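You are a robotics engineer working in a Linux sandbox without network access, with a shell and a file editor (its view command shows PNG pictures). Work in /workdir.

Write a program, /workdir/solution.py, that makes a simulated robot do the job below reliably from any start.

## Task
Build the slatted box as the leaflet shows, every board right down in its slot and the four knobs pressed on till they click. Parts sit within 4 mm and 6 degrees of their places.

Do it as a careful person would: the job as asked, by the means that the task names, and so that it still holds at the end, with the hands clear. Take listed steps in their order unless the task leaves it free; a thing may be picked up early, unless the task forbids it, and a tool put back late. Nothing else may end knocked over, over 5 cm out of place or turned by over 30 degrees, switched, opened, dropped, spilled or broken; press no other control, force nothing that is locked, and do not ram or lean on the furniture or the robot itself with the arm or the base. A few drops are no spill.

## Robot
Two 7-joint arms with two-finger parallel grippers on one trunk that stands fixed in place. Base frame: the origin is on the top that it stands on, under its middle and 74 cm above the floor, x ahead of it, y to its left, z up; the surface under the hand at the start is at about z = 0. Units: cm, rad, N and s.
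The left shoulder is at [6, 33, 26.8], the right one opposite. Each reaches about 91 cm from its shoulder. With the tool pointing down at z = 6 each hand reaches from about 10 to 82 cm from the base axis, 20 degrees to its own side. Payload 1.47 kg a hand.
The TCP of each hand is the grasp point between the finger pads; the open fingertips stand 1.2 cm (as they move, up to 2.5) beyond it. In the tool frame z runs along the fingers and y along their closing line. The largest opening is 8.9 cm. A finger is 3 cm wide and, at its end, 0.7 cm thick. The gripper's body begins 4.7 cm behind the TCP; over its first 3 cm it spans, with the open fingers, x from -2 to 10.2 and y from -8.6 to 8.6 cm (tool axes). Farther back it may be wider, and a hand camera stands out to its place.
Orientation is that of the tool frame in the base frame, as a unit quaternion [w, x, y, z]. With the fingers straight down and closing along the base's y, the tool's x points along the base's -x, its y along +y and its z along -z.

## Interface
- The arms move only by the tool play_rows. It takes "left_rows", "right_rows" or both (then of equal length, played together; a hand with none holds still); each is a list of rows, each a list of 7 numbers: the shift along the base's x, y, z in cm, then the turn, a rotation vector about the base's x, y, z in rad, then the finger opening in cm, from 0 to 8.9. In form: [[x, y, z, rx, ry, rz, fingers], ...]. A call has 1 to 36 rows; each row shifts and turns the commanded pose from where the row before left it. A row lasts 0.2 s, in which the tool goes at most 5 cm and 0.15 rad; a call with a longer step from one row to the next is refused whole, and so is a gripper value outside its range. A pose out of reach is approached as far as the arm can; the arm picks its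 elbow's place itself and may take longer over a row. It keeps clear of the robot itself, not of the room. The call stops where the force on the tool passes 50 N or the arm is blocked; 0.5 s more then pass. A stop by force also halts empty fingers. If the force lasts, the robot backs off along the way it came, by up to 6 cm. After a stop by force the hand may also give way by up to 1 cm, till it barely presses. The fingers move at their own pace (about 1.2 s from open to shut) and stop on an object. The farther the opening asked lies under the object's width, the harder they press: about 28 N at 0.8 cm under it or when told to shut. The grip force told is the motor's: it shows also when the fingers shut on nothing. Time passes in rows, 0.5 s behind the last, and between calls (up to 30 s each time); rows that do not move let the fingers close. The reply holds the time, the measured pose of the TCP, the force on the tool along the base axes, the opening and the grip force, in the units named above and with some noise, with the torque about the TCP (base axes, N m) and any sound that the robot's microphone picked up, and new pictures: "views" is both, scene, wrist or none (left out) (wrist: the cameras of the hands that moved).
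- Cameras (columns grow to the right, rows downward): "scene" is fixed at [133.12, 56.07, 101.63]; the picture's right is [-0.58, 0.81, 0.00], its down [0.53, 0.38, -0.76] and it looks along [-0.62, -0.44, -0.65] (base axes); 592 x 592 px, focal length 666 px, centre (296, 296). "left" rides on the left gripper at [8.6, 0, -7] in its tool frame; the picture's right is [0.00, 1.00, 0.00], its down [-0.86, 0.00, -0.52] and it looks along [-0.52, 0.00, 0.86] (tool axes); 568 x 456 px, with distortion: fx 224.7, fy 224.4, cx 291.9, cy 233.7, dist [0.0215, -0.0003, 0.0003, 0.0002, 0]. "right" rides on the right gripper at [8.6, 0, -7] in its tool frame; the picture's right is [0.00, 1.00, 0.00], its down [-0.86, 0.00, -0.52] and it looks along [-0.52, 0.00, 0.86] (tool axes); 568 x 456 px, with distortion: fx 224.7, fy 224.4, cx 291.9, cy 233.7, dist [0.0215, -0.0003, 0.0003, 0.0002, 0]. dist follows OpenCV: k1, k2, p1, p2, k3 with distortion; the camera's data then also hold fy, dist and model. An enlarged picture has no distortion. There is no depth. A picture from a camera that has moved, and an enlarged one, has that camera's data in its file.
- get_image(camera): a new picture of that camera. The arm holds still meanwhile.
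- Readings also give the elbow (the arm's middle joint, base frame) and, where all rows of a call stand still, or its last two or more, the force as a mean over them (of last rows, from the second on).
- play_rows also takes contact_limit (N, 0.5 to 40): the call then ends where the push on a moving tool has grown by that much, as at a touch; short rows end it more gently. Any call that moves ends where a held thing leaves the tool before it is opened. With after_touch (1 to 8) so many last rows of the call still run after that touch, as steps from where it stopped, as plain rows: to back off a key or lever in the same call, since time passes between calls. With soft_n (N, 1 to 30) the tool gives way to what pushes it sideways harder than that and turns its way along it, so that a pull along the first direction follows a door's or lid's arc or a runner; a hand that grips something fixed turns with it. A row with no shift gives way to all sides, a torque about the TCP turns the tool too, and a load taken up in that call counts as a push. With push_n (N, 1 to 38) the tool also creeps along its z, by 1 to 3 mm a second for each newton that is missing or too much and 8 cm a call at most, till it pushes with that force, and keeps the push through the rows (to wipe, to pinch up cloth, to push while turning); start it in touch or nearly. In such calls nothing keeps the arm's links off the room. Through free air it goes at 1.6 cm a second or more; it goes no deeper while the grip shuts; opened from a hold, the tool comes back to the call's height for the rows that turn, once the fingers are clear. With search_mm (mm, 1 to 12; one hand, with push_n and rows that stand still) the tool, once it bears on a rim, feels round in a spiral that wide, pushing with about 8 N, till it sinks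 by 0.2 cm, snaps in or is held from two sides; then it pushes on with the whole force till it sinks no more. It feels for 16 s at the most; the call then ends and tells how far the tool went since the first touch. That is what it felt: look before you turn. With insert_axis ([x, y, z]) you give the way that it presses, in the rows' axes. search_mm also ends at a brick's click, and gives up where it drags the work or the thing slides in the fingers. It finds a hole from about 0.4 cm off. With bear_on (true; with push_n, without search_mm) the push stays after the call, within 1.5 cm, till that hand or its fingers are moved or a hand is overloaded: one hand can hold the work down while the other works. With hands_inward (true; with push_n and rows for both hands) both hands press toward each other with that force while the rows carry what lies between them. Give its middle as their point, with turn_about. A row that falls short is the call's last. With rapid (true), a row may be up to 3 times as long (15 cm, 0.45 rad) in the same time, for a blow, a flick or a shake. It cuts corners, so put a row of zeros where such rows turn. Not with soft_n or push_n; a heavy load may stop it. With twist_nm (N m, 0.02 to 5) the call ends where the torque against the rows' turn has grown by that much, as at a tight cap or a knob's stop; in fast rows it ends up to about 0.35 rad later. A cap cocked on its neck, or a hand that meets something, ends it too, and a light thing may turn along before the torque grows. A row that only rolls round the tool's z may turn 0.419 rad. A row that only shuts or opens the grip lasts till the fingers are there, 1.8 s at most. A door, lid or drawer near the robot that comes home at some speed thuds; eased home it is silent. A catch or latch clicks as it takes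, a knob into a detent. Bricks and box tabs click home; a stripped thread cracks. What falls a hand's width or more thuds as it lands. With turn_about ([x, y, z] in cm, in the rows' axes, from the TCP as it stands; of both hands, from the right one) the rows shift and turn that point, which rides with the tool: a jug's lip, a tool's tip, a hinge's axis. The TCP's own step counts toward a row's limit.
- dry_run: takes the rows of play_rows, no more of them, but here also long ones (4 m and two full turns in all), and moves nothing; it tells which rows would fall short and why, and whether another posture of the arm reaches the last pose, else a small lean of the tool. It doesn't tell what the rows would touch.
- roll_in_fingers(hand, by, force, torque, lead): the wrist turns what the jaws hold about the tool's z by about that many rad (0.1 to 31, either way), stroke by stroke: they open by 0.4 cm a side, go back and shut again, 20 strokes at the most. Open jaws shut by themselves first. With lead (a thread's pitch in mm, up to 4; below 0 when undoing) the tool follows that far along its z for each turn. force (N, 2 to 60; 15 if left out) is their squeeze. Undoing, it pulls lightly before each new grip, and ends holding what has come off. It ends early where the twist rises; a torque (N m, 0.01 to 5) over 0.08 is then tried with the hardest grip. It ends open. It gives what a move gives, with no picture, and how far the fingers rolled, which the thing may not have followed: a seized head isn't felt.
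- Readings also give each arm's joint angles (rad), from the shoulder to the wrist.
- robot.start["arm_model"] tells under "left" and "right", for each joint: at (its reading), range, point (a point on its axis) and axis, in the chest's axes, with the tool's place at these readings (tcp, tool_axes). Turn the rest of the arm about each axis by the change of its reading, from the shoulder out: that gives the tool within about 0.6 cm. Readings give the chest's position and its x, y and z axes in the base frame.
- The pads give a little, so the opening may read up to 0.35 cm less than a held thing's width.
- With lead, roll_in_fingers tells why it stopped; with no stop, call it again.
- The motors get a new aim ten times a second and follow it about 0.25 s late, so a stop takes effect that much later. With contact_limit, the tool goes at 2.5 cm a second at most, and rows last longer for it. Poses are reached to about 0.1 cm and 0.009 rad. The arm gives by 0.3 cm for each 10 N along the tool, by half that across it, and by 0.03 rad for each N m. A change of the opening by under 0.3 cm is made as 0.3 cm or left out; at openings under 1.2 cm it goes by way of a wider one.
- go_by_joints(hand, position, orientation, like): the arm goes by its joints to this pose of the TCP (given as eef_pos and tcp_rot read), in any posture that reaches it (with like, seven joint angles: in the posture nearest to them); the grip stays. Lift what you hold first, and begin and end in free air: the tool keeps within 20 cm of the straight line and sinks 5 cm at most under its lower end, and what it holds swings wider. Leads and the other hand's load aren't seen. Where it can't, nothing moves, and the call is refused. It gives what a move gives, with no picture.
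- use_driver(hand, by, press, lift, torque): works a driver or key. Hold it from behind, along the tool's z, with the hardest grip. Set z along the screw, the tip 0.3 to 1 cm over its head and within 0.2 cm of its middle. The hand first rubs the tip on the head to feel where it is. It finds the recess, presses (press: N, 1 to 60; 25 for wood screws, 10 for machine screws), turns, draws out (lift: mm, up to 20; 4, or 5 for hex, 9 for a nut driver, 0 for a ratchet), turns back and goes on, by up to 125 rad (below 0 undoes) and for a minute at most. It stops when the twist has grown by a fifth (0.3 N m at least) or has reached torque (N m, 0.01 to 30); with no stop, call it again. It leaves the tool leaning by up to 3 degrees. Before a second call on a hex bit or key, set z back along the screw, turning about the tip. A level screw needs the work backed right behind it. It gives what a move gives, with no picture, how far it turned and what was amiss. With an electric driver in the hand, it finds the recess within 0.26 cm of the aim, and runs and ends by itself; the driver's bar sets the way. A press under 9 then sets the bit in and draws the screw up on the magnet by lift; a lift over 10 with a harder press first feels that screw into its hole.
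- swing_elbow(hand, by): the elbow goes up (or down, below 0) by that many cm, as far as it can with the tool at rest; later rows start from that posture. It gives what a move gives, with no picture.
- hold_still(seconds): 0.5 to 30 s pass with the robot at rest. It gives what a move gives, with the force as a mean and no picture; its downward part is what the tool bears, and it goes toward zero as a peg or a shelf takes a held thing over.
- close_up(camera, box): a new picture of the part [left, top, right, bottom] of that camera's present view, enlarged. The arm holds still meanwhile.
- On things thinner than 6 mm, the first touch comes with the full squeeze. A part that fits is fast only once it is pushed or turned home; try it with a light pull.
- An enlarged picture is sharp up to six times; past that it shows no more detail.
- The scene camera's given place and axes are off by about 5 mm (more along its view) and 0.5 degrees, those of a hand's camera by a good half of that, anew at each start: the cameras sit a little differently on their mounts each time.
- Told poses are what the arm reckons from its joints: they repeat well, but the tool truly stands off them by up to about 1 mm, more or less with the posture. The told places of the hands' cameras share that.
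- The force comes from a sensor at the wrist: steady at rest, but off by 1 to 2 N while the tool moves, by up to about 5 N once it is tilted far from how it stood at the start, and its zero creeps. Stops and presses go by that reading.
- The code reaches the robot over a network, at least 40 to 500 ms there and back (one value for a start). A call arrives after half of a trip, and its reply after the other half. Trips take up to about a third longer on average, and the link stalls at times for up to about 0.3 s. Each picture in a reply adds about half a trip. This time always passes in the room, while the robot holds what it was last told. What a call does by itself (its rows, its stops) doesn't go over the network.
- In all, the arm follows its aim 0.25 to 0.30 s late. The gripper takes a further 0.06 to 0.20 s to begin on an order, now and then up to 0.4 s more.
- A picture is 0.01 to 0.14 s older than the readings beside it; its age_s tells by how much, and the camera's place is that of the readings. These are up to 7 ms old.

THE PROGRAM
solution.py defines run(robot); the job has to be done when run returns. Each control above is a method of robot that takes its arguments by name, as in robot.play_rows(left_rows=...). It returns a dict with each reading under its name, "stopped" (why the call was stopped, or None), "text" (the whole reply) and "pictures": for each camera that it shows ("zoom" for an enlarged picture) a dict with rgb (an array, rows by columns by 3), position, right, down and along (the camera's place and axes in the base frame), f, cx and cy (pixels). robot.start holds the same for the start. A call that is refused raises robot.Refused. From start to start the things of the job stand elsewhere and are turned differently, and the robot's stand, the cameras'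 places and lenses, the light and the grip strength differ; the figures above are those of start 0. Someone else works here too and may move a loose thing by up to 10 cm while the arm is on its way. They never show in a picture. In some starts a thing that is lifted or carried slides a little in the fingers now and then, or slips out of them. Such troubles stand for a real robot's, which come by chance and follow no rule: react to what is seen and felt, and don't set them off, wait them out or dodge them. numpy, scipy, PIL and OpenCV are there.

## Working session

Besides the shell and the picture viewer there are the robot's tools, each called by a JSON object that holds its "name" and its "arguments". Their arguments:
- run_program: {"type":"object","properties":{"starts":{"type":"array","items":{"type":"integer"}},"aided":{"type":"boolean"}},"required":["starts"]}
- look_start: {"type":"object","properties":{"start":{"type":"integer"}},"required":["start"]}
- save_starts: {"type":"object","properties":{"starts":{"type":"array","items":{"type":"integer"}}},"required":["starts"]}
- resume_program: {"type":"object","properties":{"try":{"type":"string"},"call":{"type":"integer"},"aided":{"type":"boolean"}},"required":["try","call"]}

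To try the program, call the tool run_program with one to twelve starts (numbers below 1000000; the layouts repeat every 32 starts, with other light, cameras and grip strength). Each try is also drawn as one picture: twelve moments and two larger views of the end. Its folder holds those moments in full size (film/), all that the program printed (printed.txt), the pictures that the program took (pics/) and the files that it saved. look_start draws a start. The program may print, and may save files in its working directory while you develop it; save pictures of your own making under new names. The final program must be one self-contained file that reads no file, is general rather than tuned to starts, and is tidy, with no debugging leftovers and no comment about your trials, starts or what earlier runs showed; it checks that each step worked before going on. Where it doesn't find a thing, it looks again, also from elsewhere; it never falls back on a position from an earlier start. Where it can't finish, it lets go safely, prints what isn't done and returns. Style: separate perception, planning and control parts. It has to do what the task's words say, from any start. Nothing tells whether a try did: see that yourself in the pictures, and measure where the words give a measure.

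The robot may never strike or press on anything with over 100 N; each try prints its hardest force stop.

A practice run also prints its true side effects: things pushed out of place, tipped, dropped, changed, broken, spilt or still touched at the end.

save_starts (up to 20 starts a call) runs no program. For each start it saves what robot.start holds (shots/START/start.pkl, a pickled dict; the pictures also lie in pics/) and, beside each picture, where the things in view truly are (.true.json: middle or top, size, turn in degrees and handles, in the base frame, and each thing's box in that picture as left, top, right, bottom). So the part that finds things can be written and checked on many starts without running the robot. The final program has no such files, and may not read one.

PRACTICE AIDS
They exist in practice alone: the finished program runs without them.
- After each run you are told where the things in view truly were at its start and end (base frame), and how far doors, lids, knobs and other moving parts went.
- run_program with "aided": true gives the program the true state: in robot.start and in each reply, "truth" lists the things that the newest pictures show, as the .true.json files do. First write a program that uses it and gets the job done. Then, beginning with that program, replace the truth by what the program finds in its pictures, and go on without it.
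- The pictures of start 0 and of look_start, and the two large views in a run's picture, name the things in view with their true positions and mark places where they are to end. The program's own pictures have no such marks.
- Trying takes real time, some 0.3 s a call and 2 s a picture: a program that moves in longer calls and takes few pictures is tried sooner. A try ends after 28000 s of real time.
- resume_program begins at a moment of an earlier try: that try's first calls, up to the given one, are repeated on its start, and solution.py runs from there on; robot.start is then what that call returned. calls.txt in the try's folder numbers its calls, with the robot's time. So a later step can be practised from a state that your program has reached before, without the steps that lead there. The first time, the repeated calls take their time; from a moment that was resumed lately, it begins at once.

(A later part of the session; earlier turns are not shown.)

```bash
cd /workdir && cat src/d_planning.py src/e_control.py
```

```text
# ======================================================================================================
# Planning: which hand takes which part to which seat, with what grasp and along what way
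# ======================================================================================================

SIDES = ("left", "right")
SHOULDERS = {"left": np.array([6, 33, 26.8]), "right": np.array([6, -33, 26.8])}
UPPER_ARM, FOREARM = 29.8, 35.1
ELBOW_CRANK = 0.178           # rad by which the elbow lies ahead of the upper arm's axis
STRETCH_RANGE = (13.0, 62.0)  # of the wrist from the shoulder
TWIST_LIMIT = 140.0           # of the hand against the arm
CARRY_HEIGHT = 24.5           # of the TCP: what it carries is clear of the box and the holders
KNOB_CARRY_HEIGHT = 18.0
TILTS = {0: 0.0, 10: 0.6, 20: 1.6, 30: 3.5, 38: 7.0, -10: 1.5, -20: 3.0, -30: 5.0}    # and what they cost
STOPOVER_COST = 7.0
LEG_ROWS = 16                 # a way of more rows is split, so that the elbow can be raised in between
OPENINGS = {"post": 4.2, "divider": 2.6, "end board": 2.6, "green slat": 2.4, "cream slat": 2.4, "knob": 4.4}
WIDTHS = {"post": 2.6, "divider": 0.7, "end board": 0.7, "green slat": 0.7, "cream slat": 0.7, "knob": 2.9}


def bearing(side, position):
    return np.degrees(np.arctan2(*(np.asarray(position) - SHOULDERS[side])[[1, 0]]))


def twist(side, tool):
    return wrap(heading_of(tool) - bearing(side, tool[:3, 3]))


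def wrist_of(side, tool):
    behind = tool[:3, 3] - 24.7 * tool[:3, 2]
    inward = SHOULDERS[side] - behind
    inward = inward - (inward @ tool[:3, 2]) * tool[:3, 2]
    return behind + 7.6 * inward / np.linalg.norm(inward)


def strain(side, tool):
    """How awkward a pose of the tool is for an arm; infinite out of its reach."""
    stretch = np.linalg.norm(wrist_of(side, tool) - SHOULDERS[side])
    turn = abs(twist(side, tool))
    if not STRETCH_RANGE[0] <= stretch <= STRETCH_RANGE[1] or turn > TWIST_LIMIT:
        return np.inf
    return (turn / 100) ** 2 + (max(stretch - 55, 0) / 5) ** 2


def top_elbow(side, tool):
    """Where the elbow is when it is as high as it can be."""
    shoulder, wrist = SHOULDERS[side], wrist_of(side, tool)
    stretch = np.linalg.norm(wrist - shoulder)
    along = (wrist - shoulder) / stretch
    up = np.array([0, 0, 1]) - along[2] * along
    out = (stretch ** 2 + UPPER_ARM ** 2 - FOREARM ** 2) / (2 * stretch)
    return shoulder + out * along + np.sqrt(max(UPPER_ARM ** 2 - out ** 2, 0)) * up / np.linalg.norm(up)


def arm_room(side, tool, points):
    """How much room points leave to an arm with its elbow up: enough from one on, none at zero.

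    The shoulder's housing stands out to the arm's left; its rim is also taken as it stands when the elbow drifts.
    """
    shoulder, elbow, wrist = SHOULDERS[side], top_elbow(side, tool), wrist_of(side, tool)
    left = np.cross((0, 0, 1), wrist - shoulder)
    left /= np.linalg.norm(left)
    upper = Rotation.from_rotvec(-ELBOW_CRANK * left).apply(elbow - shoulder) / UPPER_ARM
    links = [*np.linspace(shoulder + 3.5 * left, shoulder + UPPER_ARM * upper, 14), *np.linspace(elbow, wrist, 10)[:-2]]
    rim = 3.5 * np.cross(left, upper) + 5.8 * left + 2.8 * upper
    rims = [shoulder + apply(frame(yaw=drift), rim) for drift in (-15, 0, 15)]
    return min((cdist(points, links).min() - 5.0) / 2.5, (cdist(points, rims).min() - 2.6) / 1.2)


def gap_between(moving, obstacles):
    """The least gap between a thing and obstacles, as far as it is under 3 cm."""
    gap, skin = 3.0, moving.skin()
    for obstacle in obstacles:
        other = obstacle.skin()
        low, high = np.maximum(skin.min(0), other.min(0)) - gap, np.minimum(skin.max(0), other.max(0)) + gap
        for points, body in ((skin, obstacle), (other, moving)):
            near = ((points > low) & (points < high)).all(1)
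            if near.any():
                gap = min(gap, body.distance(points[near]).min())
    return gap


def crowding(side, tool, opening, obstacles, load=None):
    """What it costs that the arm, the hand or its load come close to things; infinite where they touch."""
    bodies = [Thing("hand", tool, [*hand_shape(opening), CAMERA_HOUSING])]
    if load:
        bodies.append(Thing(load[0].kind, tool @ load[1]))
    stands = [thing for thing in obstacles if thing.kind == "leaflet"]
    others = [thing for thing in obstacles if thing not in stands]
    room = min([arm_room(side, tool, stand.skin()) for stand in stands] + [1.0])
    for body in bodies:
        room = min(room, gap_between(body, stands) / 1.2, gap_between(body, others) / 0.25) if room > 0 else room
    return 30 * (1 - room) if room > 0 else np.inf


def grasps(kind):
    """The ways to hold a kind of part: (cost, the tool's pose in the part's frame)."""
    for tilt, cost in TILTS.items():
        lowest = 2.5 * np.cos(np.radians(tilt)) + 1.6 * abs(np.sin(np.radians(tilt)))   # the fingers below the TCP
        if kind == "post":
            for heading in (0, 90, 180, 270):
                yield cost, tool_pose((0, 0, 9.4), heading, tilt)
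                yield cost + 0.5, tool_pose((0, 0, 10.2), heading, tilt)
        elif kind == "knob":
            yield cost, tool_pose((0, 0, lowest + 0.2), 0, tilt)
        elif kind in ("divider", "end board"):
            yield cost, tool_pose((0, 0, 8.2), 0, tilt)
        else:
            for offset, extra in ((3.2, 0.0), (4.2, 0.4), (5.2, 1.0), (6.2, 2.0), (-3.2, 4.0)):
                yield cost + extra, tool_pose((offset, 0, lowest + 2.25), 0, tilt)
                yield cost + extra + 0.5, tool_pose((offset, 0, lowest + 2.6), 0, tilt)


def carry_height(kind):
    return KNOB_CARRY_HEIGHT if kind == "knob" else CARRY_HEIGHT


def hover_over(kind, tool):
    """Where the tool goes with a part from this pose: plumb up, but with a knob on the table along itself."""
    way = tool[:3, 2] / tool[2, 2] if kind == "knob" and tool[2, 3] < 5 else np.array([0, 0, 1.0])
    return shifted(tool, way * (carry_height(kind) - tool[2, 3]))


def best_turn(side, kind, grasp, pose, turns, obstacles):
    """The best of the turns of a part at this pose for the hand to come down on it: (cost, turn)."""
    tools = {turn: pose @ frame(yaw=turn) @ grasp for turn in turns}
    ways = {turn: (tool, hover_over(kind, tool)) for turn, tool in tools.items()}
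    best = (np.inf, 0)
    for effort, turn in sorted((max(strain(side, tool) for tool in way), turn) for turn, way in ways.items()):
        cost = effort
        for tool in np.linspace(*ways[turn], 5):
            if cost < best[0]:
                cost = max(cost, effort + crowding(side, tool, OPENINGS[kind], obstacles))
        best = min(best, (cost, turn))
    return best


@dataclass
class Transfer:
    """One hand's taking of a part to a seat; the part is first turned as its symmetry allows."""
    cost: float
    side: str
    part: Thing
    seat: Seat
    grasp: np.ndarray
    pick_turn: float


def best_transfer(things, parts, seat):
    """The easiest way to bring one of the parts to the seat with one hand; None if there is none."""
    best = None
    for side, (cost, grasp) in itertools.product(SIDES, sorted(grasps(seat.kind), key=lambda way: way[0])):
        limit = best.cost if best else np.inf
        if cost < limit:
            others = [thing for thing in things if thing not in parts]
            cost += best_turn(side, seat.kind, grasp, seat.pose, seat.turns, others)[0]
        for part in parts if cost < limit else ():
            others = [thing for thing in things if thing is not part]
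            extra, turn = best_turn(side, part.kind, grasp, part.pose, SYMMETRY[part.kind], others)
            if cost + extra < limit:
                best, limit = Transfer(cost + extra, side, part, seat, grasp, turn), cost + extra
    return best


def stopovers(things, seat, free_seats):
    """Where a part bound for this seat may be put down, to be taken on with another grasp or hand."""
    if seat.kind == "knob":
        spots = [frame((x, y, 0)) for x in (44, 52, 60) for y in range(-24, 25, 6)]
        return [Seat("knob", spot, None, 0.0, SYMMETRY["knob"]) for spot in spots
                if gap_between(Thing("knob", spot), things) >= 3.0]
    return [Seat(other.kind, other.place, other.support, other.depth, FITTING_TURNS[other.kind])
            for other in free_seats if other is not seat]


def plan_for_seat(things, parts, seat, free_seats):
    """The first transfer on the way to filling the seat, and the cost of the whole way."""
    direct = best_transfer(things, parts, seat)
    best = (direct.cost if direct else np.inf, direct)
    if best[0] < STOPOVER_COST:
        return best
    for stop in stopovers(things, seat, free_seats):
        waiting = Thing(seat.kind, stop.pose, seat=stop)
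        second = best_transfer([*things, waiting], [waiting], seat)
        first = second and STOPOVER_COST + second.cost < best[0] and best_transfer(things, parts, stop)
        if first and STOPOVER_COST + first.cost + second.cost < best[0]:
            best = (STOPOVER_COST + first.cost + second.cost, first)
    return best


def next_transfer(things, parts, free_seats):
    """What to do next with the parts of one kind: the hardest seat comes first, while others can be stopovers."""
    def is_open(seat):
        return all(np.linalg.norm(part.position - seat.pose[:3, 3]) > 1 for part in parts)

    open_seats = [seat for seat in free_seats if is_open(seat)]
    plans = [plan_for_seat(things, parts, seat, open_seats) for seat in open_seats]
    plans = [plan for plan in plans if plan[1]]
    return max(plans, key=lambda plan: plan[0])[1] if plans else None


def sweep(side, start, goal, stride=3.5):
    """Poses from the start to the goal, eased at both ends; the hand turns the way its joint allows."""
    ends = np.array([[*tool[:3, 3], bearing(side, tool[:3, 3]) + twist(side, tool), tilt_of(tool)]
                     for tool in (start, goal)])
    change = ends[1] - ends[0]
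    strides = max(np.linalg.norm(change[:3]) / stride, np.linalg.norm(change[3:]) / 7.5)
    speeds = np.array([min(k + 1, int(strides) + 3 - k, 2) for k in range(int(strides) + 3)], float)
    between = ends[0] + np.cumsum(speeds)[:-1, None] / speeds.sum() * change
    return [tool_pose(row[:3], row[3], row[4]) for row in between] + [goal]


def route(side, start, goal, opening, obstacles, load=None):
    """Stations between two poses at carrying height or above: straight, else round the leaflet's stand or over it."""
    def ahead(tool):
        return shifted(tool, (max(50 - tool[0, 3], 0), 0, 0))

    def cost_of(stations):
        poses = [pose for leg in zip([start, *stations], stations) for pose in sweep(side, *leg)]
        return max(crowding(side, pose, opening, stands, load) for pose in poses[1:-1])

    stands = [thing for thing in obstacles if thing.kind == "leaflet"]
    best = (np.inf, [goal])
    for detour in ([], [ahead(goal)], [ahead(start)], [ahead(start), ahead(goal)],
                   [at_height(start, 40), at_height(goal, 40)]):
        if best[0] > 0:
            best = min(best, (cost_of([*detour, goal]), [*detour, goal]), key=lambda way: way[0])
    stations = []
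    for leg in zip([start, *best[1]], best[1]):
        poses = sweep(side, *leg)
        stations += [poses[stretch[-1]] for stretch in np.array_split(range(len(poses)), 1 + len(poses) // LEG_ROWS)]
    return stations


def viewpoint(side, target, turn, height):
    """A pose of the tool in reach, turned so against the arm, from which its camera looks at the target."""
    tilt = 15.0
    heading = bearing(side, target) + turn
    offset = 6.5 - (height + 9 - target[2]) * np.tan(np.radians(31 - tilt))
    tool = shifted(tool_pose((*target[:2], height), heading, tilt), apply(frame(yaw=heading), (-offset, 0, 0)))
    while np.linalg.norm(wrist_of(side, tool) - SHOULDERS[side]) > STRETCH_RANGE[1] - 2:
        tool = shifted(tool, apply(frame(yaw=bearing(side, tool[:3, 3])), (-1, 0, 0)))
    return tool


def own_side(side, x, y, z, heading=0.0, tilt=0.0):
    """A pose given for the left hand, mirrored for the right."""
    sign = 1 if side == "left" else -1
    return tool_pose((x, sign * y, z), sign * heading, tilt)


RESTS = {side: own_side(side, 36, 50, 32) for side in SIDES}
LOOKOUTS = [{side: own_side(side, *pose) for side in SIDES}
            for pose in ((54, 27, 36, 0, 5), (42, 44, 38, 0, 5), (62, 14, 33, 0, 15), (52, 30, 36, 90, 0))]


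# ======================================================================================================
# Control
# ======================================================================================================

ROWS_PER_CALL = 36


class Dropped(Exception):
    """A part has left the fingers."""


class Eye:
    """A camera, fixed or on a hand."""

    def __init__(self, robot, name):
        self.robot, self.name = robot, name
        self.camera = Camera(np.eye(4))
        self.lens = robot.start["pictures"][name]
        self.start_pose = View(self.camera, self.lens).told

    def look(self, pose, things, blockers):
        """A picture from this pose of the camera, enlarged as far as it still takes in the things."""
        size = np.array(self.lens["rgb"].shape[1::-1])
        low, high = np.zeros(2), size
        if things:
            local = apply(inverse(pose @ self.camera.mount), np.vstack([thing.skin() for thing in things]))
            local[:, 2] = np.maximum(local[:, 2], 1)
            slopes = np.vstack([(local[:, :2] + margin) / local[:, 2:] for margin in (-1.0, 1.0)])
            pixels = np.clip(self.lens["f"] * slopes + (self.lens["cx"], self.lens["cy"]), 0, size)
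            half = size / 2 * max(np.max(np.ptp(pixels, axis=0) / size), 1 / 5)
            middle = np.clip((pixels.min(0) + pixels.max(0)) / 2, half, size - half)
            low, high = middle - half, middle + half
        reply = self.robot.close_up(camera=self.name, box=[int(round(value)) for value in (*low, *high)])
        return View(self.camera, reply["pictures"]["zoom"], blockers)


class Arm:
    """One arm with its hand and camera: the last readings, and the moves that it makes."""

    def __init__(self, robot, side):
        self.robot, self.side = robot, side
        self.eye = Eye(robot, side)
        self.asked_opening = 8.9
        self.load = None          # the part in the fingers and its pose in the tool frame
        self.clicks = 0           # how many have been heard
        self.take_in(robot.start)
        self.aim = self.tool      # the commanded pose, from which the next rows count
        self.eye_in_tool = inverse(self.tool) @ self.eye.start_pose

    def take_in(self, reply):
        w, x, y, z = reply[f"{self.side}_tcp_rot"]
        self.tool = frame(reply[f"{self.side}_eef_pos"])
        self.tool[:3, :3] = Rotation.from_quat([x, y, z, w]).as_matrix()
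        self.opening = reply[f"{self.side}_opening"]
        self.elbow = np.array(reply[f"{self.side}_elbow"])
        self.wrist_roll = reply[f"{self.side}_joint angles"][-1]
        self.clicks += "snap" in str(reply.get("heard"))
        if self.load:
            self.load[0].pose = self.tool @ self.load[1]
            if "left the tool" in str(reply["stopped"]) or not self.holds(self.load[0].kind):
                self.load, self.aim = None, self.tool
                raise Dropped

    def send(self, steps, **options):
        """Plays rows of shifts and turns; tells why they were stopped, if they were."""
        rows = np.round([[*step, self.asked_opening] for step in steps], 5).tolist()
        reply = self.robot.play_rows(**{f"{self.side}_rows": rows}, **options)
        self.take_in(reply)
        return reply["stopped"]

    def play(self, poses, **options):
        """Takes the tool through the poses; tells why it stopped, if it did."""
        for first in range(0, len(poses), ROWS_PER_CALL):
            batch = poses[first:first + ROWS_PER_CALL]
            stopped = self.send([step_between(*pair) for pair in zip([self.aim, *batch], batch)], **options)
            miss = step_between(batch[-1], self.tool)
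            self.aim = self.tool if stopped or np.linalg.norm(miss) > 0.2 else stepped(batch[-1], 0.4 * miss)
            if stopped:
                return stopped
        return None

    def glide(self, *goals, stride=2.0):
        stations = [self.aim, *goals]
        return self.play([pose for leg in zip(stations, goals) for pose in sweep(self.side, *leg, stride)])

    def untwist(self):
        """Rolls the hand to the middle of its joint's range."""
        turn = self.wrist_roll * (1 if self.side == "right" else -1)
        self.play([stepped(self.aim, (0, 0, 0, 0, 0, turn * share)) for share in np.linspace(0, 1, 13)[1:]])

    def raise_elbow(self):
        """The elbow drifts as the arm moves; up, it keeps the arm off the leaflet's stand."""
        if np.linalg.norm(self.elbow - top_elbow(self.side, self.tool)) > 4:
            self.take_in(self.robot.swing_elbow(hand=self.side, by=30))
            self.aim = self.tool

    def rise(self, height, stride=2.0):
        return self.glide(shifted(self.aim, (0, 0, height)), stride=stride)

    def feel_along(self, shift, limit, stride=0.5):
        """Shifts the tool unless the push on it grows by the limit; True at such a touch."""
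        count = int(np.linalg.norm(shift) / stride) + 1
        poses = [shifted(self.aim, np.multiply(shift, k / count)) for k in range(1, count + 1)]
        return bool(self.play(poses, contact_limit=limit))

    def settle(self, goal, points=((0, 0, 0),), tolerance=0.1):
        """Takes out what is left of the error, sideways, of these points of the tool frame."""
        for _ in range(3):
            if np.linalg.norm((apply(goal, points) - apply(self.tool, points))[:, :2], axis=1).max() <= tolerance:
                break
            self.play([goal])

    def press(self, forces):
        """Presses down with these forces in turn till it clicks, and eases off: the tool's pose at the last force.

        The arm gives sideways under the load, which is steered against.
        """
        start, clicks = self.tool, self.clicks
        for force in forces:
            drift = (self.tool - start)[:2, 3]
            self.send([(*(-drift / 4), 0, 0, 0, 0)] * 6, push_n=force, insert_axis=[0, 0, -1])
            if self.clicks > clicks:
                break
        pressed = self.tool
        self.send([(0, 0, 1, 0, 0, 0)] * (2 + force // 10))
        self.aim = self.tool
        return pressed

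    def grip(self, opening):
        self.asked_opening = opening
        self.play([self.aim])

    def holds(self, kind):
        return abs(self.opening - WIDTHS[kind]) < 0.3

    def look(self, things=()):
        hand = Thing("hand", self.tool, hand_shape(round(self.opening, 1)))
        return self.eye.look(self.tool @ self.eye_in_tool, things, [hand])

    def body(self):
        """The hand and the links, as they may hide things from another camera."""
        joints = [SHOULDERS[self.side], self.elbow, wrist_of(self.side, self.tool)]
        ball = 6.5 * np.vstack([np.eye(3), -np.eye(3)])
        links = [Solid(np.vstack([first + ball, second + ball]), "hand") for first, second in zip(joints, joints[1:])]
        return [Thing("hand", self.tool, [*hand_shape(round(self.opening, 1)), CAMERA_HOUSING]),
                Thing("links", frame(), links)]
```

```bash
cd /workdir && cat src/f_job.py; cat hook.py; cat build.py; cat ev.sh
```

```text
# ======================================================================================================
# The job
# ======================================================================================================

CLICK_FORCES = (12, 20, 26, 32, 38)
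SEATING_FORCES = (8, 14)
NUDGES = ((0, 0), (0, 0), (0.2, 0), (-0.2, 0), (0, 0.2), (0, -0.2))    # off the aim, one after the other
TOLERANCE = 0.3               # by which a part may be off its place and still count as seated


class Stuck(Exception):
    """The job can't go on."""


class Builder:
    def __init__(self, robot):
        self.arms = {side: Arm(robot, side) for side in SIDES}
        self.scene_eye = Eye(robot, "scene")
        self.scene = Scene()
        self.floor = None
        self.seats = []
        self.clicked = []         # the knobs that have been heard to click

    # ---- moving

    def travel(self, arm, goal, alone=True):
        """Takes a hand to a pose at carrying height or above; with `alone` the other makes room first."""
        for other in self.arms.values():
            if alone and other is not arm:
                self.travel(other, RESTS[other.side], alone=False)
        if np.abs(arm.tool - goal)[:3].max() > 0.2:
            for station in route(arm.side, arm.aim, goal, round(arm.opening, 1), self.scene.things, arm.load):
                stopped = arm.glide(station, stride=3.5)
                if stopped:
                    raise Stuck(stopped)
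                arm.raise_elbow()

    # ---- looking round

    def look_from_afar(self, things=()):
        bodies = [body for arm in self.arms.values() for body in arm.body()]
        return self.scene_eye.look(self.scene_eye.start_pose, things, bodies)

    def look_twice(self, arm, part, support):
        """Views of a part from the hand and from afar, both set right by the support; None if that has moved."""
        things = [part, support] if support else [part]
        near = arm.look(things)
        if support and not self.scene.track([near], support):
            return None
        far = self.look_from_afar(things)
        known = [thing for thing in self.scene.group(support) if thing is not part] if support else []
        return [near, far] if not known or self.scene.align(far, known) else [near]

    def overviews(self):
        """Pairs of pictures of the table, from one lookout after the other."""
        for lookout in LOOKOUTS:
            views = []
            for side, arm in self.arms.items():
                self.travel(arm, lookout[side], alone=False)
                views.append(arm.look())
            yield views

    def survey(self):
        """Finds the floor board, the holders with their parts, the leaflet and the knobs."""
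        scene, missing = self.scene, ["floor", *HOLDERS, "leaflet"]
        for views in self.overviews():
            for kind in missing:
                scene.discover(views, kind)
            missing = [kind for kind in missing if not scene.of_kind(kind)]
            if not missing:
                scene.discover_knobs(views)
                return views
        raise Stuck("not found: " + ", ".join(missing))

    def calibrate(self, arm):
        """Learns how a hand's camera sits on its mount, from views of the floor board from three sides."""
        for _ in range(3):
            views = []
            for turn in (-85, 0, 85):
                self.travel(arm, viewpoint(arm.side, self.floor.position, turn, 21))
                views.append(arm.look([self.floor]))
            if self.scene.calibrate(views, self.floor):
                return
            self.search(self.floor)
        raise Stuck("the floor board can't be made out clearly")

    def calibrate_scene_camera(self):
        view = self.look_from_afar()
        if self.scene.align(view, [thing for thing in self.scene.things if thing.kind != "leaflet"], reach=3.0):
            self.scene_eye.camera = view.camera

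    def search(self, thing):
        """Looks all over the table for a thing, and its group, that isn't where it was."""
        if thing.kind == "knob" and not thing.support:
            return self.search_knobs()
        if not any(self.scene.relocate(views, thing) for views in self.overviews()):
            raise Stuck(f"lost sight of the {(thing.support or thing).kind}")

    def search_knobs(self):
        scene = self.scene
        scene.things = [thing for thing in scene.things if thing.kind != "knob" or thing.support]
        for views in self.overviews():
            scene.discover_knobs(views)
            if len(scene.of_kind("knob")) >= len(CORNERS):
                break

    # ---- taking and putting

    def sight(self, arm, transfer):
        """Looks at a part from where it is to be taken; False if the plan has to be made anew."""
        part, scene = transfer.part, self.scene
        planned = part.pose = part.pose @ frame(yaw=transfer.pick_turn)
        self.travel(arm, hover_over(part.kind, part.pose @ transfer.grasp))
        view = arm.look(scene.group(part))
        if not scene.track([view], part):
            self.search(part)
            return False
        if part.support:
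            fit([view], [part], scene.things, IN_SLOT, reach=0.7)
        scene.read_grooves(view)
        if part.solids is PLAIN_POST:
            self.travel(arm, viewpoint(arm.side, part.position, 0, 22))
            scene.read_grooves(arm.look([part]))
            return False
        if part.kind == "knob":
            part.pose = frame((*part.position[:2], 0), yaw_of(planned))
        return np.linalg.norm((part.pose - planned)[:3, 3]) < 1.5 and abs(yaw_of(inverse(planned) @ part.pose)) < 8

    def take(self, arm, part, grasp):
        """Comes down on a part, grips it and lifts it; False if the fingers didn't get it."""
        goal = part.pose @ grasp
        hover = hover_over(part.kind, goal)
        way_up = (hover - goal)[:3, 3]
        near = shifted(goal, 5.5 * way_up / way_up[2])
        arm.glide(hover, near)
        arm.settle(near, tolerance=0.15)
        if not arm.feel_along((goal - near)[:3, 3], 6):
            arm.settle(goal)
            arm.grip(0)
            if arm.holds(part.kind):
                arm.load, part.seat = (part, inverse(grasp)), None
                arm.glide(shifted(arm.aim, way_up), stride=1.5)
                return True
            arm.grip(OPENINGS[part.kind])
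        arm.glide(hover)
        return False

    def take_aim(self, arm, seat, turn):
        """Looks at the part in the hand and at its seat: the tool's pose with the part seated.

        None if the seat isn't where it was.
        """
        part = arm.load[0]
        views = self.look_twice(arm, part, seat.support)
        if views is None:
            return None
        self.scene.follow_in_hand(views, part, arm.tool)
        arm.load = (part, inverse(arm.tool) @ part.pose)
        return seat.pose @ frame(yaw=turn) @ inverse(arm.load[1])

    def insert(self, arm, seat, goal):
        """Lowers the part in the hand into its seat; True if it is felt to stand at the bottom."""
        part = arm.load[0]
        above = shifted(goal, (0, 0, seat.depth + 0.7))
        arm.glide(above, stride=1.5)
        foot = part.corners()
        arm.settle(above, apply(inverse(arm.tool), foot[foot[:, 2] < foot[:, 2].min() + 0.5]))
        for limit in (7, 11):
            heights = [arm.aim[2, 3] - goal[2, 3]]
            while heights[-1] > -1.4:
                heights.append(heights[-1] - (0.5 if 1.0 < heights[-1] < seat.depth - 0.8 else 0.2))
            touched = arm.play([shifted(arm.aim, (0, 0, height - heights[0])) for height in heights[1:]],
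                               contact_limit=limit)
            short = arm.tool[2, 3] - goal[2, 3]
            if short < 0.4:
                break
        return bool(touched) and abs(short) < 0.4

    def put(self, arm, seat, grasp):
        """Brings the part in the hand to a seat and lets it go there; False if it doesn't get in."""
        part, others = arm.load[0], self.scene.apart_from([arm.load[0]])
        for nudge in NUDGES:
            cost, turn = best_turn(arm.side, part.kind, grasp, seat.pose, seat.turns, others)
            if cost == np.inf:
                return False
            self.travel(arm, hover_over(part.kind, seat.pose @ frame(yaw=turn) @ grasp))
            goal = self.take_aim(arm, seat, turn)
            if goal is None:
                self.search(seat.support)
                continue
            if best_turn(arm.side, part.kind, inverse(arm.load[1]), seat.pose, [turn], others)[0] == np.inf:
                if seat.support is self.floor:
                    return False
                goal = seat.pose @ frame(yaw=turn) @ grasp      # the slot levels a part that has swung
                arm.glide(at_height(goal, arm.aim[2, 3]))
            elif seat.support and arm.aim[2, 3] > goal[2, 3] + seat.depth + 4:
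                arm.glide(shifted(goal, (0, 0, seat.depth + 2.5)))
                goal = self.take_aim(arm, seat, turn)
            if goal is not None and self.insert(arm, seat, shifted(goal, seat.pose[:3, :2] @ nudge)):
                arm.load, part.pose, part.seat = None, seat.pose @ frame(yaw=turn), seat
                arm.grip(OPENINGS[part.kind])
                arm.rise(max(carry_height(part.kind) - arm.aim[2, 3], 4))
                return True
            arm.rise(carry_height(part.kind) - arm.aim[2, 3])
        return False

    def press_down(self, arm, part, forces):
        """Presses on the middle of a part's top with the shut fingertips: by how much the top is then too high."""
        back, top = arm.aim, (*part.position[:2], part.corners()[:, 2].max())
        tip = (-np.clip(tilt_of(back) / 12, -1.3, 1.3), 0, fingertip_reach(0))
        above = shifted(back, top - apply(back, tip) + (0, 0, 1.5))
        arm.grip(0)
        arm.glide(above)
        arm.settle(above)
        touched = arm.feel_along((0, 0, -2.8), 5, stride=0.25)
        lowest = apply(arm.press(forces) if touched else arm.tool, tip)
        arm.asked_opening = OPENINGS[part.kind]
        arm.glide(shifted(arm.aim, (0, 0, 1)), back)
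        if not touched:
            raise Dropped
        return lowest[2] - top[2]

    def confirm(self, arm, part):
        """Makes sure that a part that has just been let go is right down in its place; False if it isn't."""
        if part.kind == "knob" and part.seat in self.seats:
            for _ in range(2):
                clicks = arm.clicks
                height = self.press_down(arm, part, CLICK_FORCES)
                if arm.clicks > clicks:
                    self.clicked.append(part)
                    return True
            return height < TOLERANCE
        views = self.look_twice(arm, part, part.support)
        return (views and self.scene.misfit(views, part) < TOLERANCE
                or self.press_down(arm, part, SEATING_FORCES) < TOLERANCE)

    def recover(self, arm, part, home):
        """Finds a part that has left the fingers."""
        part.pose, part.seat = home.pose, home
        arm.glide(at_height(arm.aim, max(arm.aim[2, 3], 26)))
        for turn in (-60, 60):
            self.travel(arm, viewpoint(arm.side, part.position, turn, 24))
            view = arm.look()
            if part.kind == "knob":
                return self.search_knobs()
            if self.scene.misfit([view], part) < 1:
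                return
        raise Stuck("dropped")

    def carry_out(self, transfer):
        arm, part = self.arms[transfer.side], transfer.part
        arm.asked_opening = OPENINGS[part.kind]
        if not self.sight(arm, transfer):
            return
        home = part.seat or Seat(part.kind, part.pose, None, 0.0, SYMMETRY[part.kind])
        try:
            for _ in range(3):
                if not self.take(arm, part, transfer.grasp):
                    return
                if not any(self.put(arm, seat, transfer.grasp) for seat in (transfer.seat, home)):
                    raise Stuck(f"a {part.kind} goes neither into its place nor back")
                if self.confirm(arm, part):
                    return
            raise Stuck(f"a {part.kind} doesn't go right down")
        except Dropped:
            self.recover(arm, part, home)

    # ---- the steps

    def free_seats(self, kind):
        return [seat for seat in self.seats
                if seat.kind == kind and all(thing.seat is not seat for thing in self.scene.things)]

    def do_step(self, kind):
        for _ in range(6 * len(self.free_seats(kind))):
            parts = [part for part in self.scene.of_kind(kind) if part.seat not in self.seats]
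            transfer = next_transfer(self.scene.things, parts, self.free_seats(kind))
            if transfer:
                self.carry_out(transfer)
            elif kind == "knob" and not parts:
                self.search_knobs()
            else:
                raise Stuck(f"no way to bring a {kind} to its place")
            if not self.free_seats(kind):
                return
        raise Stuck(f"too many attempts at a {kind}")

    def build(self):
        for arm in self.arms.values():
            arm.untwist()
        views = self.survey()
        self.floor = self.scene.of_kind("floor")[0]
        self.seats = [Seat(kind, place, self.floor, depth, SYMMETRY[kind])
                      for kind, depth, places in STEPS for place in places]
        for arm in reversed(self.arms.values()):
            self.calibrate(arm)
        for thing in self.scene.things:
            if thing is not self.floor and not thing.support:
                self.scene.track(views, thing)
        self.calibrate_scene_camera()
        for kind, _, _ in STEPS:
            self.do_step(kind)
        for arm in self.arms.values():
            self.travel(arm, RESTS[arm.side], alone=False)


def run(robot):
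    try:
        Builder(robot).build()
    except Stuck as reason:
        print("Not done:", reason)
# ---- development hook (not part of the final program)
import pickle as _pk, time as _time, traceback as _tb, zlib as _zl
_LOG = open('log.txt', 'w'); _CALLS = []; _STATE = {'truth': [], 'n': 0}
def _log(*a):
    print(*a, file=_LOG, flush=True)
def _r(a, n=2): return np.round(np.asarray(a, float), n).tolist()
_NAMES = {'floor': 'mortised floor board', 'post': 'corner post', 'green slat': 'side slat', 'cream slat': 'side slat', 'end board': 'end board', 'divider': 'divider board', 'knob': 'post knob'}
_HT = {'floor': 1.8, 'post': 11.5, 'green slat': 4.6, 'cream slat': 4.6, 'end board': 9.2, 'divider': 9.2, 'knob': 2.3}
def _err(t):
    c = [q for q in _STATE['truth'] if q['name'] == _NAMES.get(t.kind)]
    if not c: return ''
    mid = apply(t.pose, (0, 0, _HT[t.kind] / 2))
    q = min(c, key=lambda q: np.linalg.norm(np.array(q['centre']) - mid))
    e = (mid - q['centre']) @ t.pose[:3, :3]
    return ' ERR(own axes) %s yaw %.1f tilt %s/%.1f' % (_r(e), wrap(2 * (yaw_of(t.pose) - q['yaw'])) / 2 if t.kind != 'knob' else 0, q['tilt'], lean_of(t.pose))
class _Spy:
    def __init__(s, robot): s._r = robot; s.start = robot.start; s.Refused = robot.Refused
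    def __getattr__(s, name):
        f = getattr(s._r, name)
        def call(**kw):
            rep = f(**kw); _STATE['n'] += 1
            if rep.get('pictures') and 'truth' in rep: _STATE['truth'] = rep['truth'] + (_STATE['truth'] if kw.get('camera') == 'scene' else [])
            keep = dict(rep); keep['pictures'] = {k: dict(v, rgb=cv2.imencode('.png', v['rgb'])[1]) for k, v in rep.get('pictures', {}).items()}
            _CALLS.append((name, kw, keep))
            if 'truth' in rep and rep.get('pictures'):
                for q in rep['truth']:
                    if q['tilt'] > 12 and q['name'] != 'leaflet': _log('TILTED #%d' % _STATE['n'], q['name'], q['centre'], q['yaw'], q['tilt'])
            side = 'left' if 'left_rows' in kw or kw.get('hand') == 'left' else 'right'
            if side + '_eef_pos' in rep:
                rows = np.array(kw.get(side + '_rows', [[0] * 7]))
                extra = [l for l in rep['text'].split('\n') if not l.startswith(('t:', 'left_', 'right_', 'chest', 'left joints', 'right joints', 'truth', 'TRUTH'))]
                _log(' #%d t=%.1f %s %dx%s g%.1f %s -> %s F%s T%s op %.2f/%.0f el%s %s' % (_STATE['n'], rep['t'], side[0], len(rows), _r(rows[:, :3].sum(0)), rows[-1, 6], {k: v for k, v in kw.items() if 'rows' not in k} or '', rep[side + '_eef_pos'], rep[side + '_wrist_force'], rep[side + '_torque'], rep[side + '_opening'], rep[side + '_finger_force'], _r(rep[side + '_elbow'], 0), ' | '.join(extra)[:400].replace("the force on the tool changed by as much as was asked; the commanded pose now lies on the row's line, as far along as the tool got", 'TOUCH')))
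                for l in extra:
                    if 'as much as was asked' not in l and l != 'heard: snap' and not (name == 'swing_elbow' and 'out of reach' in l): _log('EVENT #%d t=%.0f %s %s' % (_STATE['n'], rep['t'], rep[side + '_eef_pos'], l[:150]))
            else: _log(' #%d %s %s' % (_STATE['n'], name, kw))
            return rep
        return call
_fit0, _loc0, _agr0, _nt0, _gt0 = fit, locate, agreement, next_transfer, groove_turn
def fit(views, things, scene, spread, reach=1.0, pivot=None, calibrate=False):
    before = things[0].pose.copy(); _fit0(views, things, scene, spread, reach, pivot, calibrate)
    if spread is FIXED:
        _log('   align', _r(views[0].camera.mount[:3, 3]), _r(np.degrees(step_between(np.eye(4), views[0].camera.mount)[3:])), round(float(_agr0(views, things, scene)), 2))
    elif not _STATE.get('quiet'):
        ref = before if pivot is None else pivot
        d = inverse(ref) @ things[0].pose @ inverse(before) @ ref
        due, met = outline_met(views, things, scene)
        _log('   fit %s(%d)%s moved %s rot %s met %.0f/%.0f=%.2f at %s %.1f%s' % (things[0].kind, len(things), ' in hand' if pivot is not None else '', _r(d[:3, 3]), _r(np.degrees(step_between(np.eye(4), d)[3:])), met, due, met / max(due, 1e-6), _r(things[0].position), yaw_of(things[0].pose), _err(things[0])), *([[_r(outline_met([v], things, scene), 0) for v in views]] if len(views) == 2 else []))
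        if calibrate: _log('   mount', _r(views[0].camera.mount[:3, 3]), _r(np.degrees(step_between(np.eye(4), views[0].camera.mount)[3:])), [round(float(_agr0([v], things, scene)), 2) for v in views])
def locate(views, things, others, count=4):
    _STATE['quiet'] = True; res = _loc0(views, things, others, count); _STATE['quiet'] = False
    _log('   locate', things[0].kind, [(round(float(a), 2), _r(p[:2, 3], 1), round(yaw_of(p))) for a, p in res[:6]]); return res
def next_transfer(*a):
    t = _nt0(*a)
    if t: _log('PLAN %s %s %s -> %s tilt %.0f grasp %s cost %.1f' % (t.side, t.part.kind, _r(t.part.position, 1), _r(t.seat.pose[:3, 3], 1), tilt_of(t.grasp), _r(t.grasp[:3, 3], 1), t.cost))
    return t
def groove_turn(view, post, scene):
    r = _gt0(view, post, scene)
    c = [q for q in _STATE['truth'] if q['name'] == 'corner post' and np.linalg.norm(np.array(q['centre'][:2]) - post.position[:2]) < 2]
    _log('   grooves', r, 'yaw', None if r is None else round(wrap(yaw_of(post.pose) + r)), 'truth', [q['yaw'] for q in c]); return r
def _wrap(cls, name, when=lambda r: True):
    f = getattr(cls, name)
    def g(self, *a, **k):
        r = f(self, *a, **k)
        if when(r): _log('%s #%d %s %s -> %s' % ('NOTE' if name == 'misfit' and r < 0.3 or name == 'press_down' and a[1].kind == 'knob' else 'EVENT', _STATE['n'], name, [getattr(x, 'kind', '') for x in a], round(float(r), 2) if isinstance(r, float) else r))
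        return r
    setattr(cls, name, g)
for _n in ('insert', 'put', 'take', 'confirm'): _wrap(Builder, _n, lambda r: not r)
for _n in ('search', 'search_knobs', 'recover', 'press_down'): _wrap(Builder, _n)
for _n in ('track', 'calibrate', 'align'): _wrap(Scene, _n, lambda r: not r)
_wrap(Scene, 'misfit')
_run0 = run
def run(robot):
    t0 = _time.time()
    try: _run0(_Spy(robot))
    except Exception: _log(_tb.format_exc()); print(_tb.format_exc()[-600:])
    finally:
        if not _STATE.get('replay'): _pk.dump((robot.start, _CALLS), open('calls.pkl', 'wb'))
        print('calls', len(_CALLS), 'real', round(_time.time() - t0), 'cpu', round(_time.process_time()))
import glob,sys
src=''.join(open(f).read() for f in sorted(glob.glob('/workdir/src/[a-y]_*.py')))
open('/workdir/core.py','w').write(src)
extra=''.join('\n\n'+open(f).read() for f in sys.argv[1:] if f!='-')
if len(sys.argv)>1: open('/workdir/solution.py','w').write(src+extra)
#!/bin/bash
# compact events of a batch: ev.sh 016
for d in /workdir/runs/$1_*; do echo "== $(basename $d): $(grep -v '^calls' $d/printed.txt | tail -2 | tr '\n' ' ' | cut -c1-150) snaps $(grep -c 'heard: snap' $d/log.txt)"; grep -E "^EVENT|^TILTED|Error" $d/log.txt | sed -e "s/^EVENT //; s/'', //g; s/, ''//g; s/; the commanded pose.*//; s/stopped in row [0-9]* //; s/'//g" | cut -c1-${2:-110} | head -${3:-14} | tr '\n' ';'; echo; done
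```

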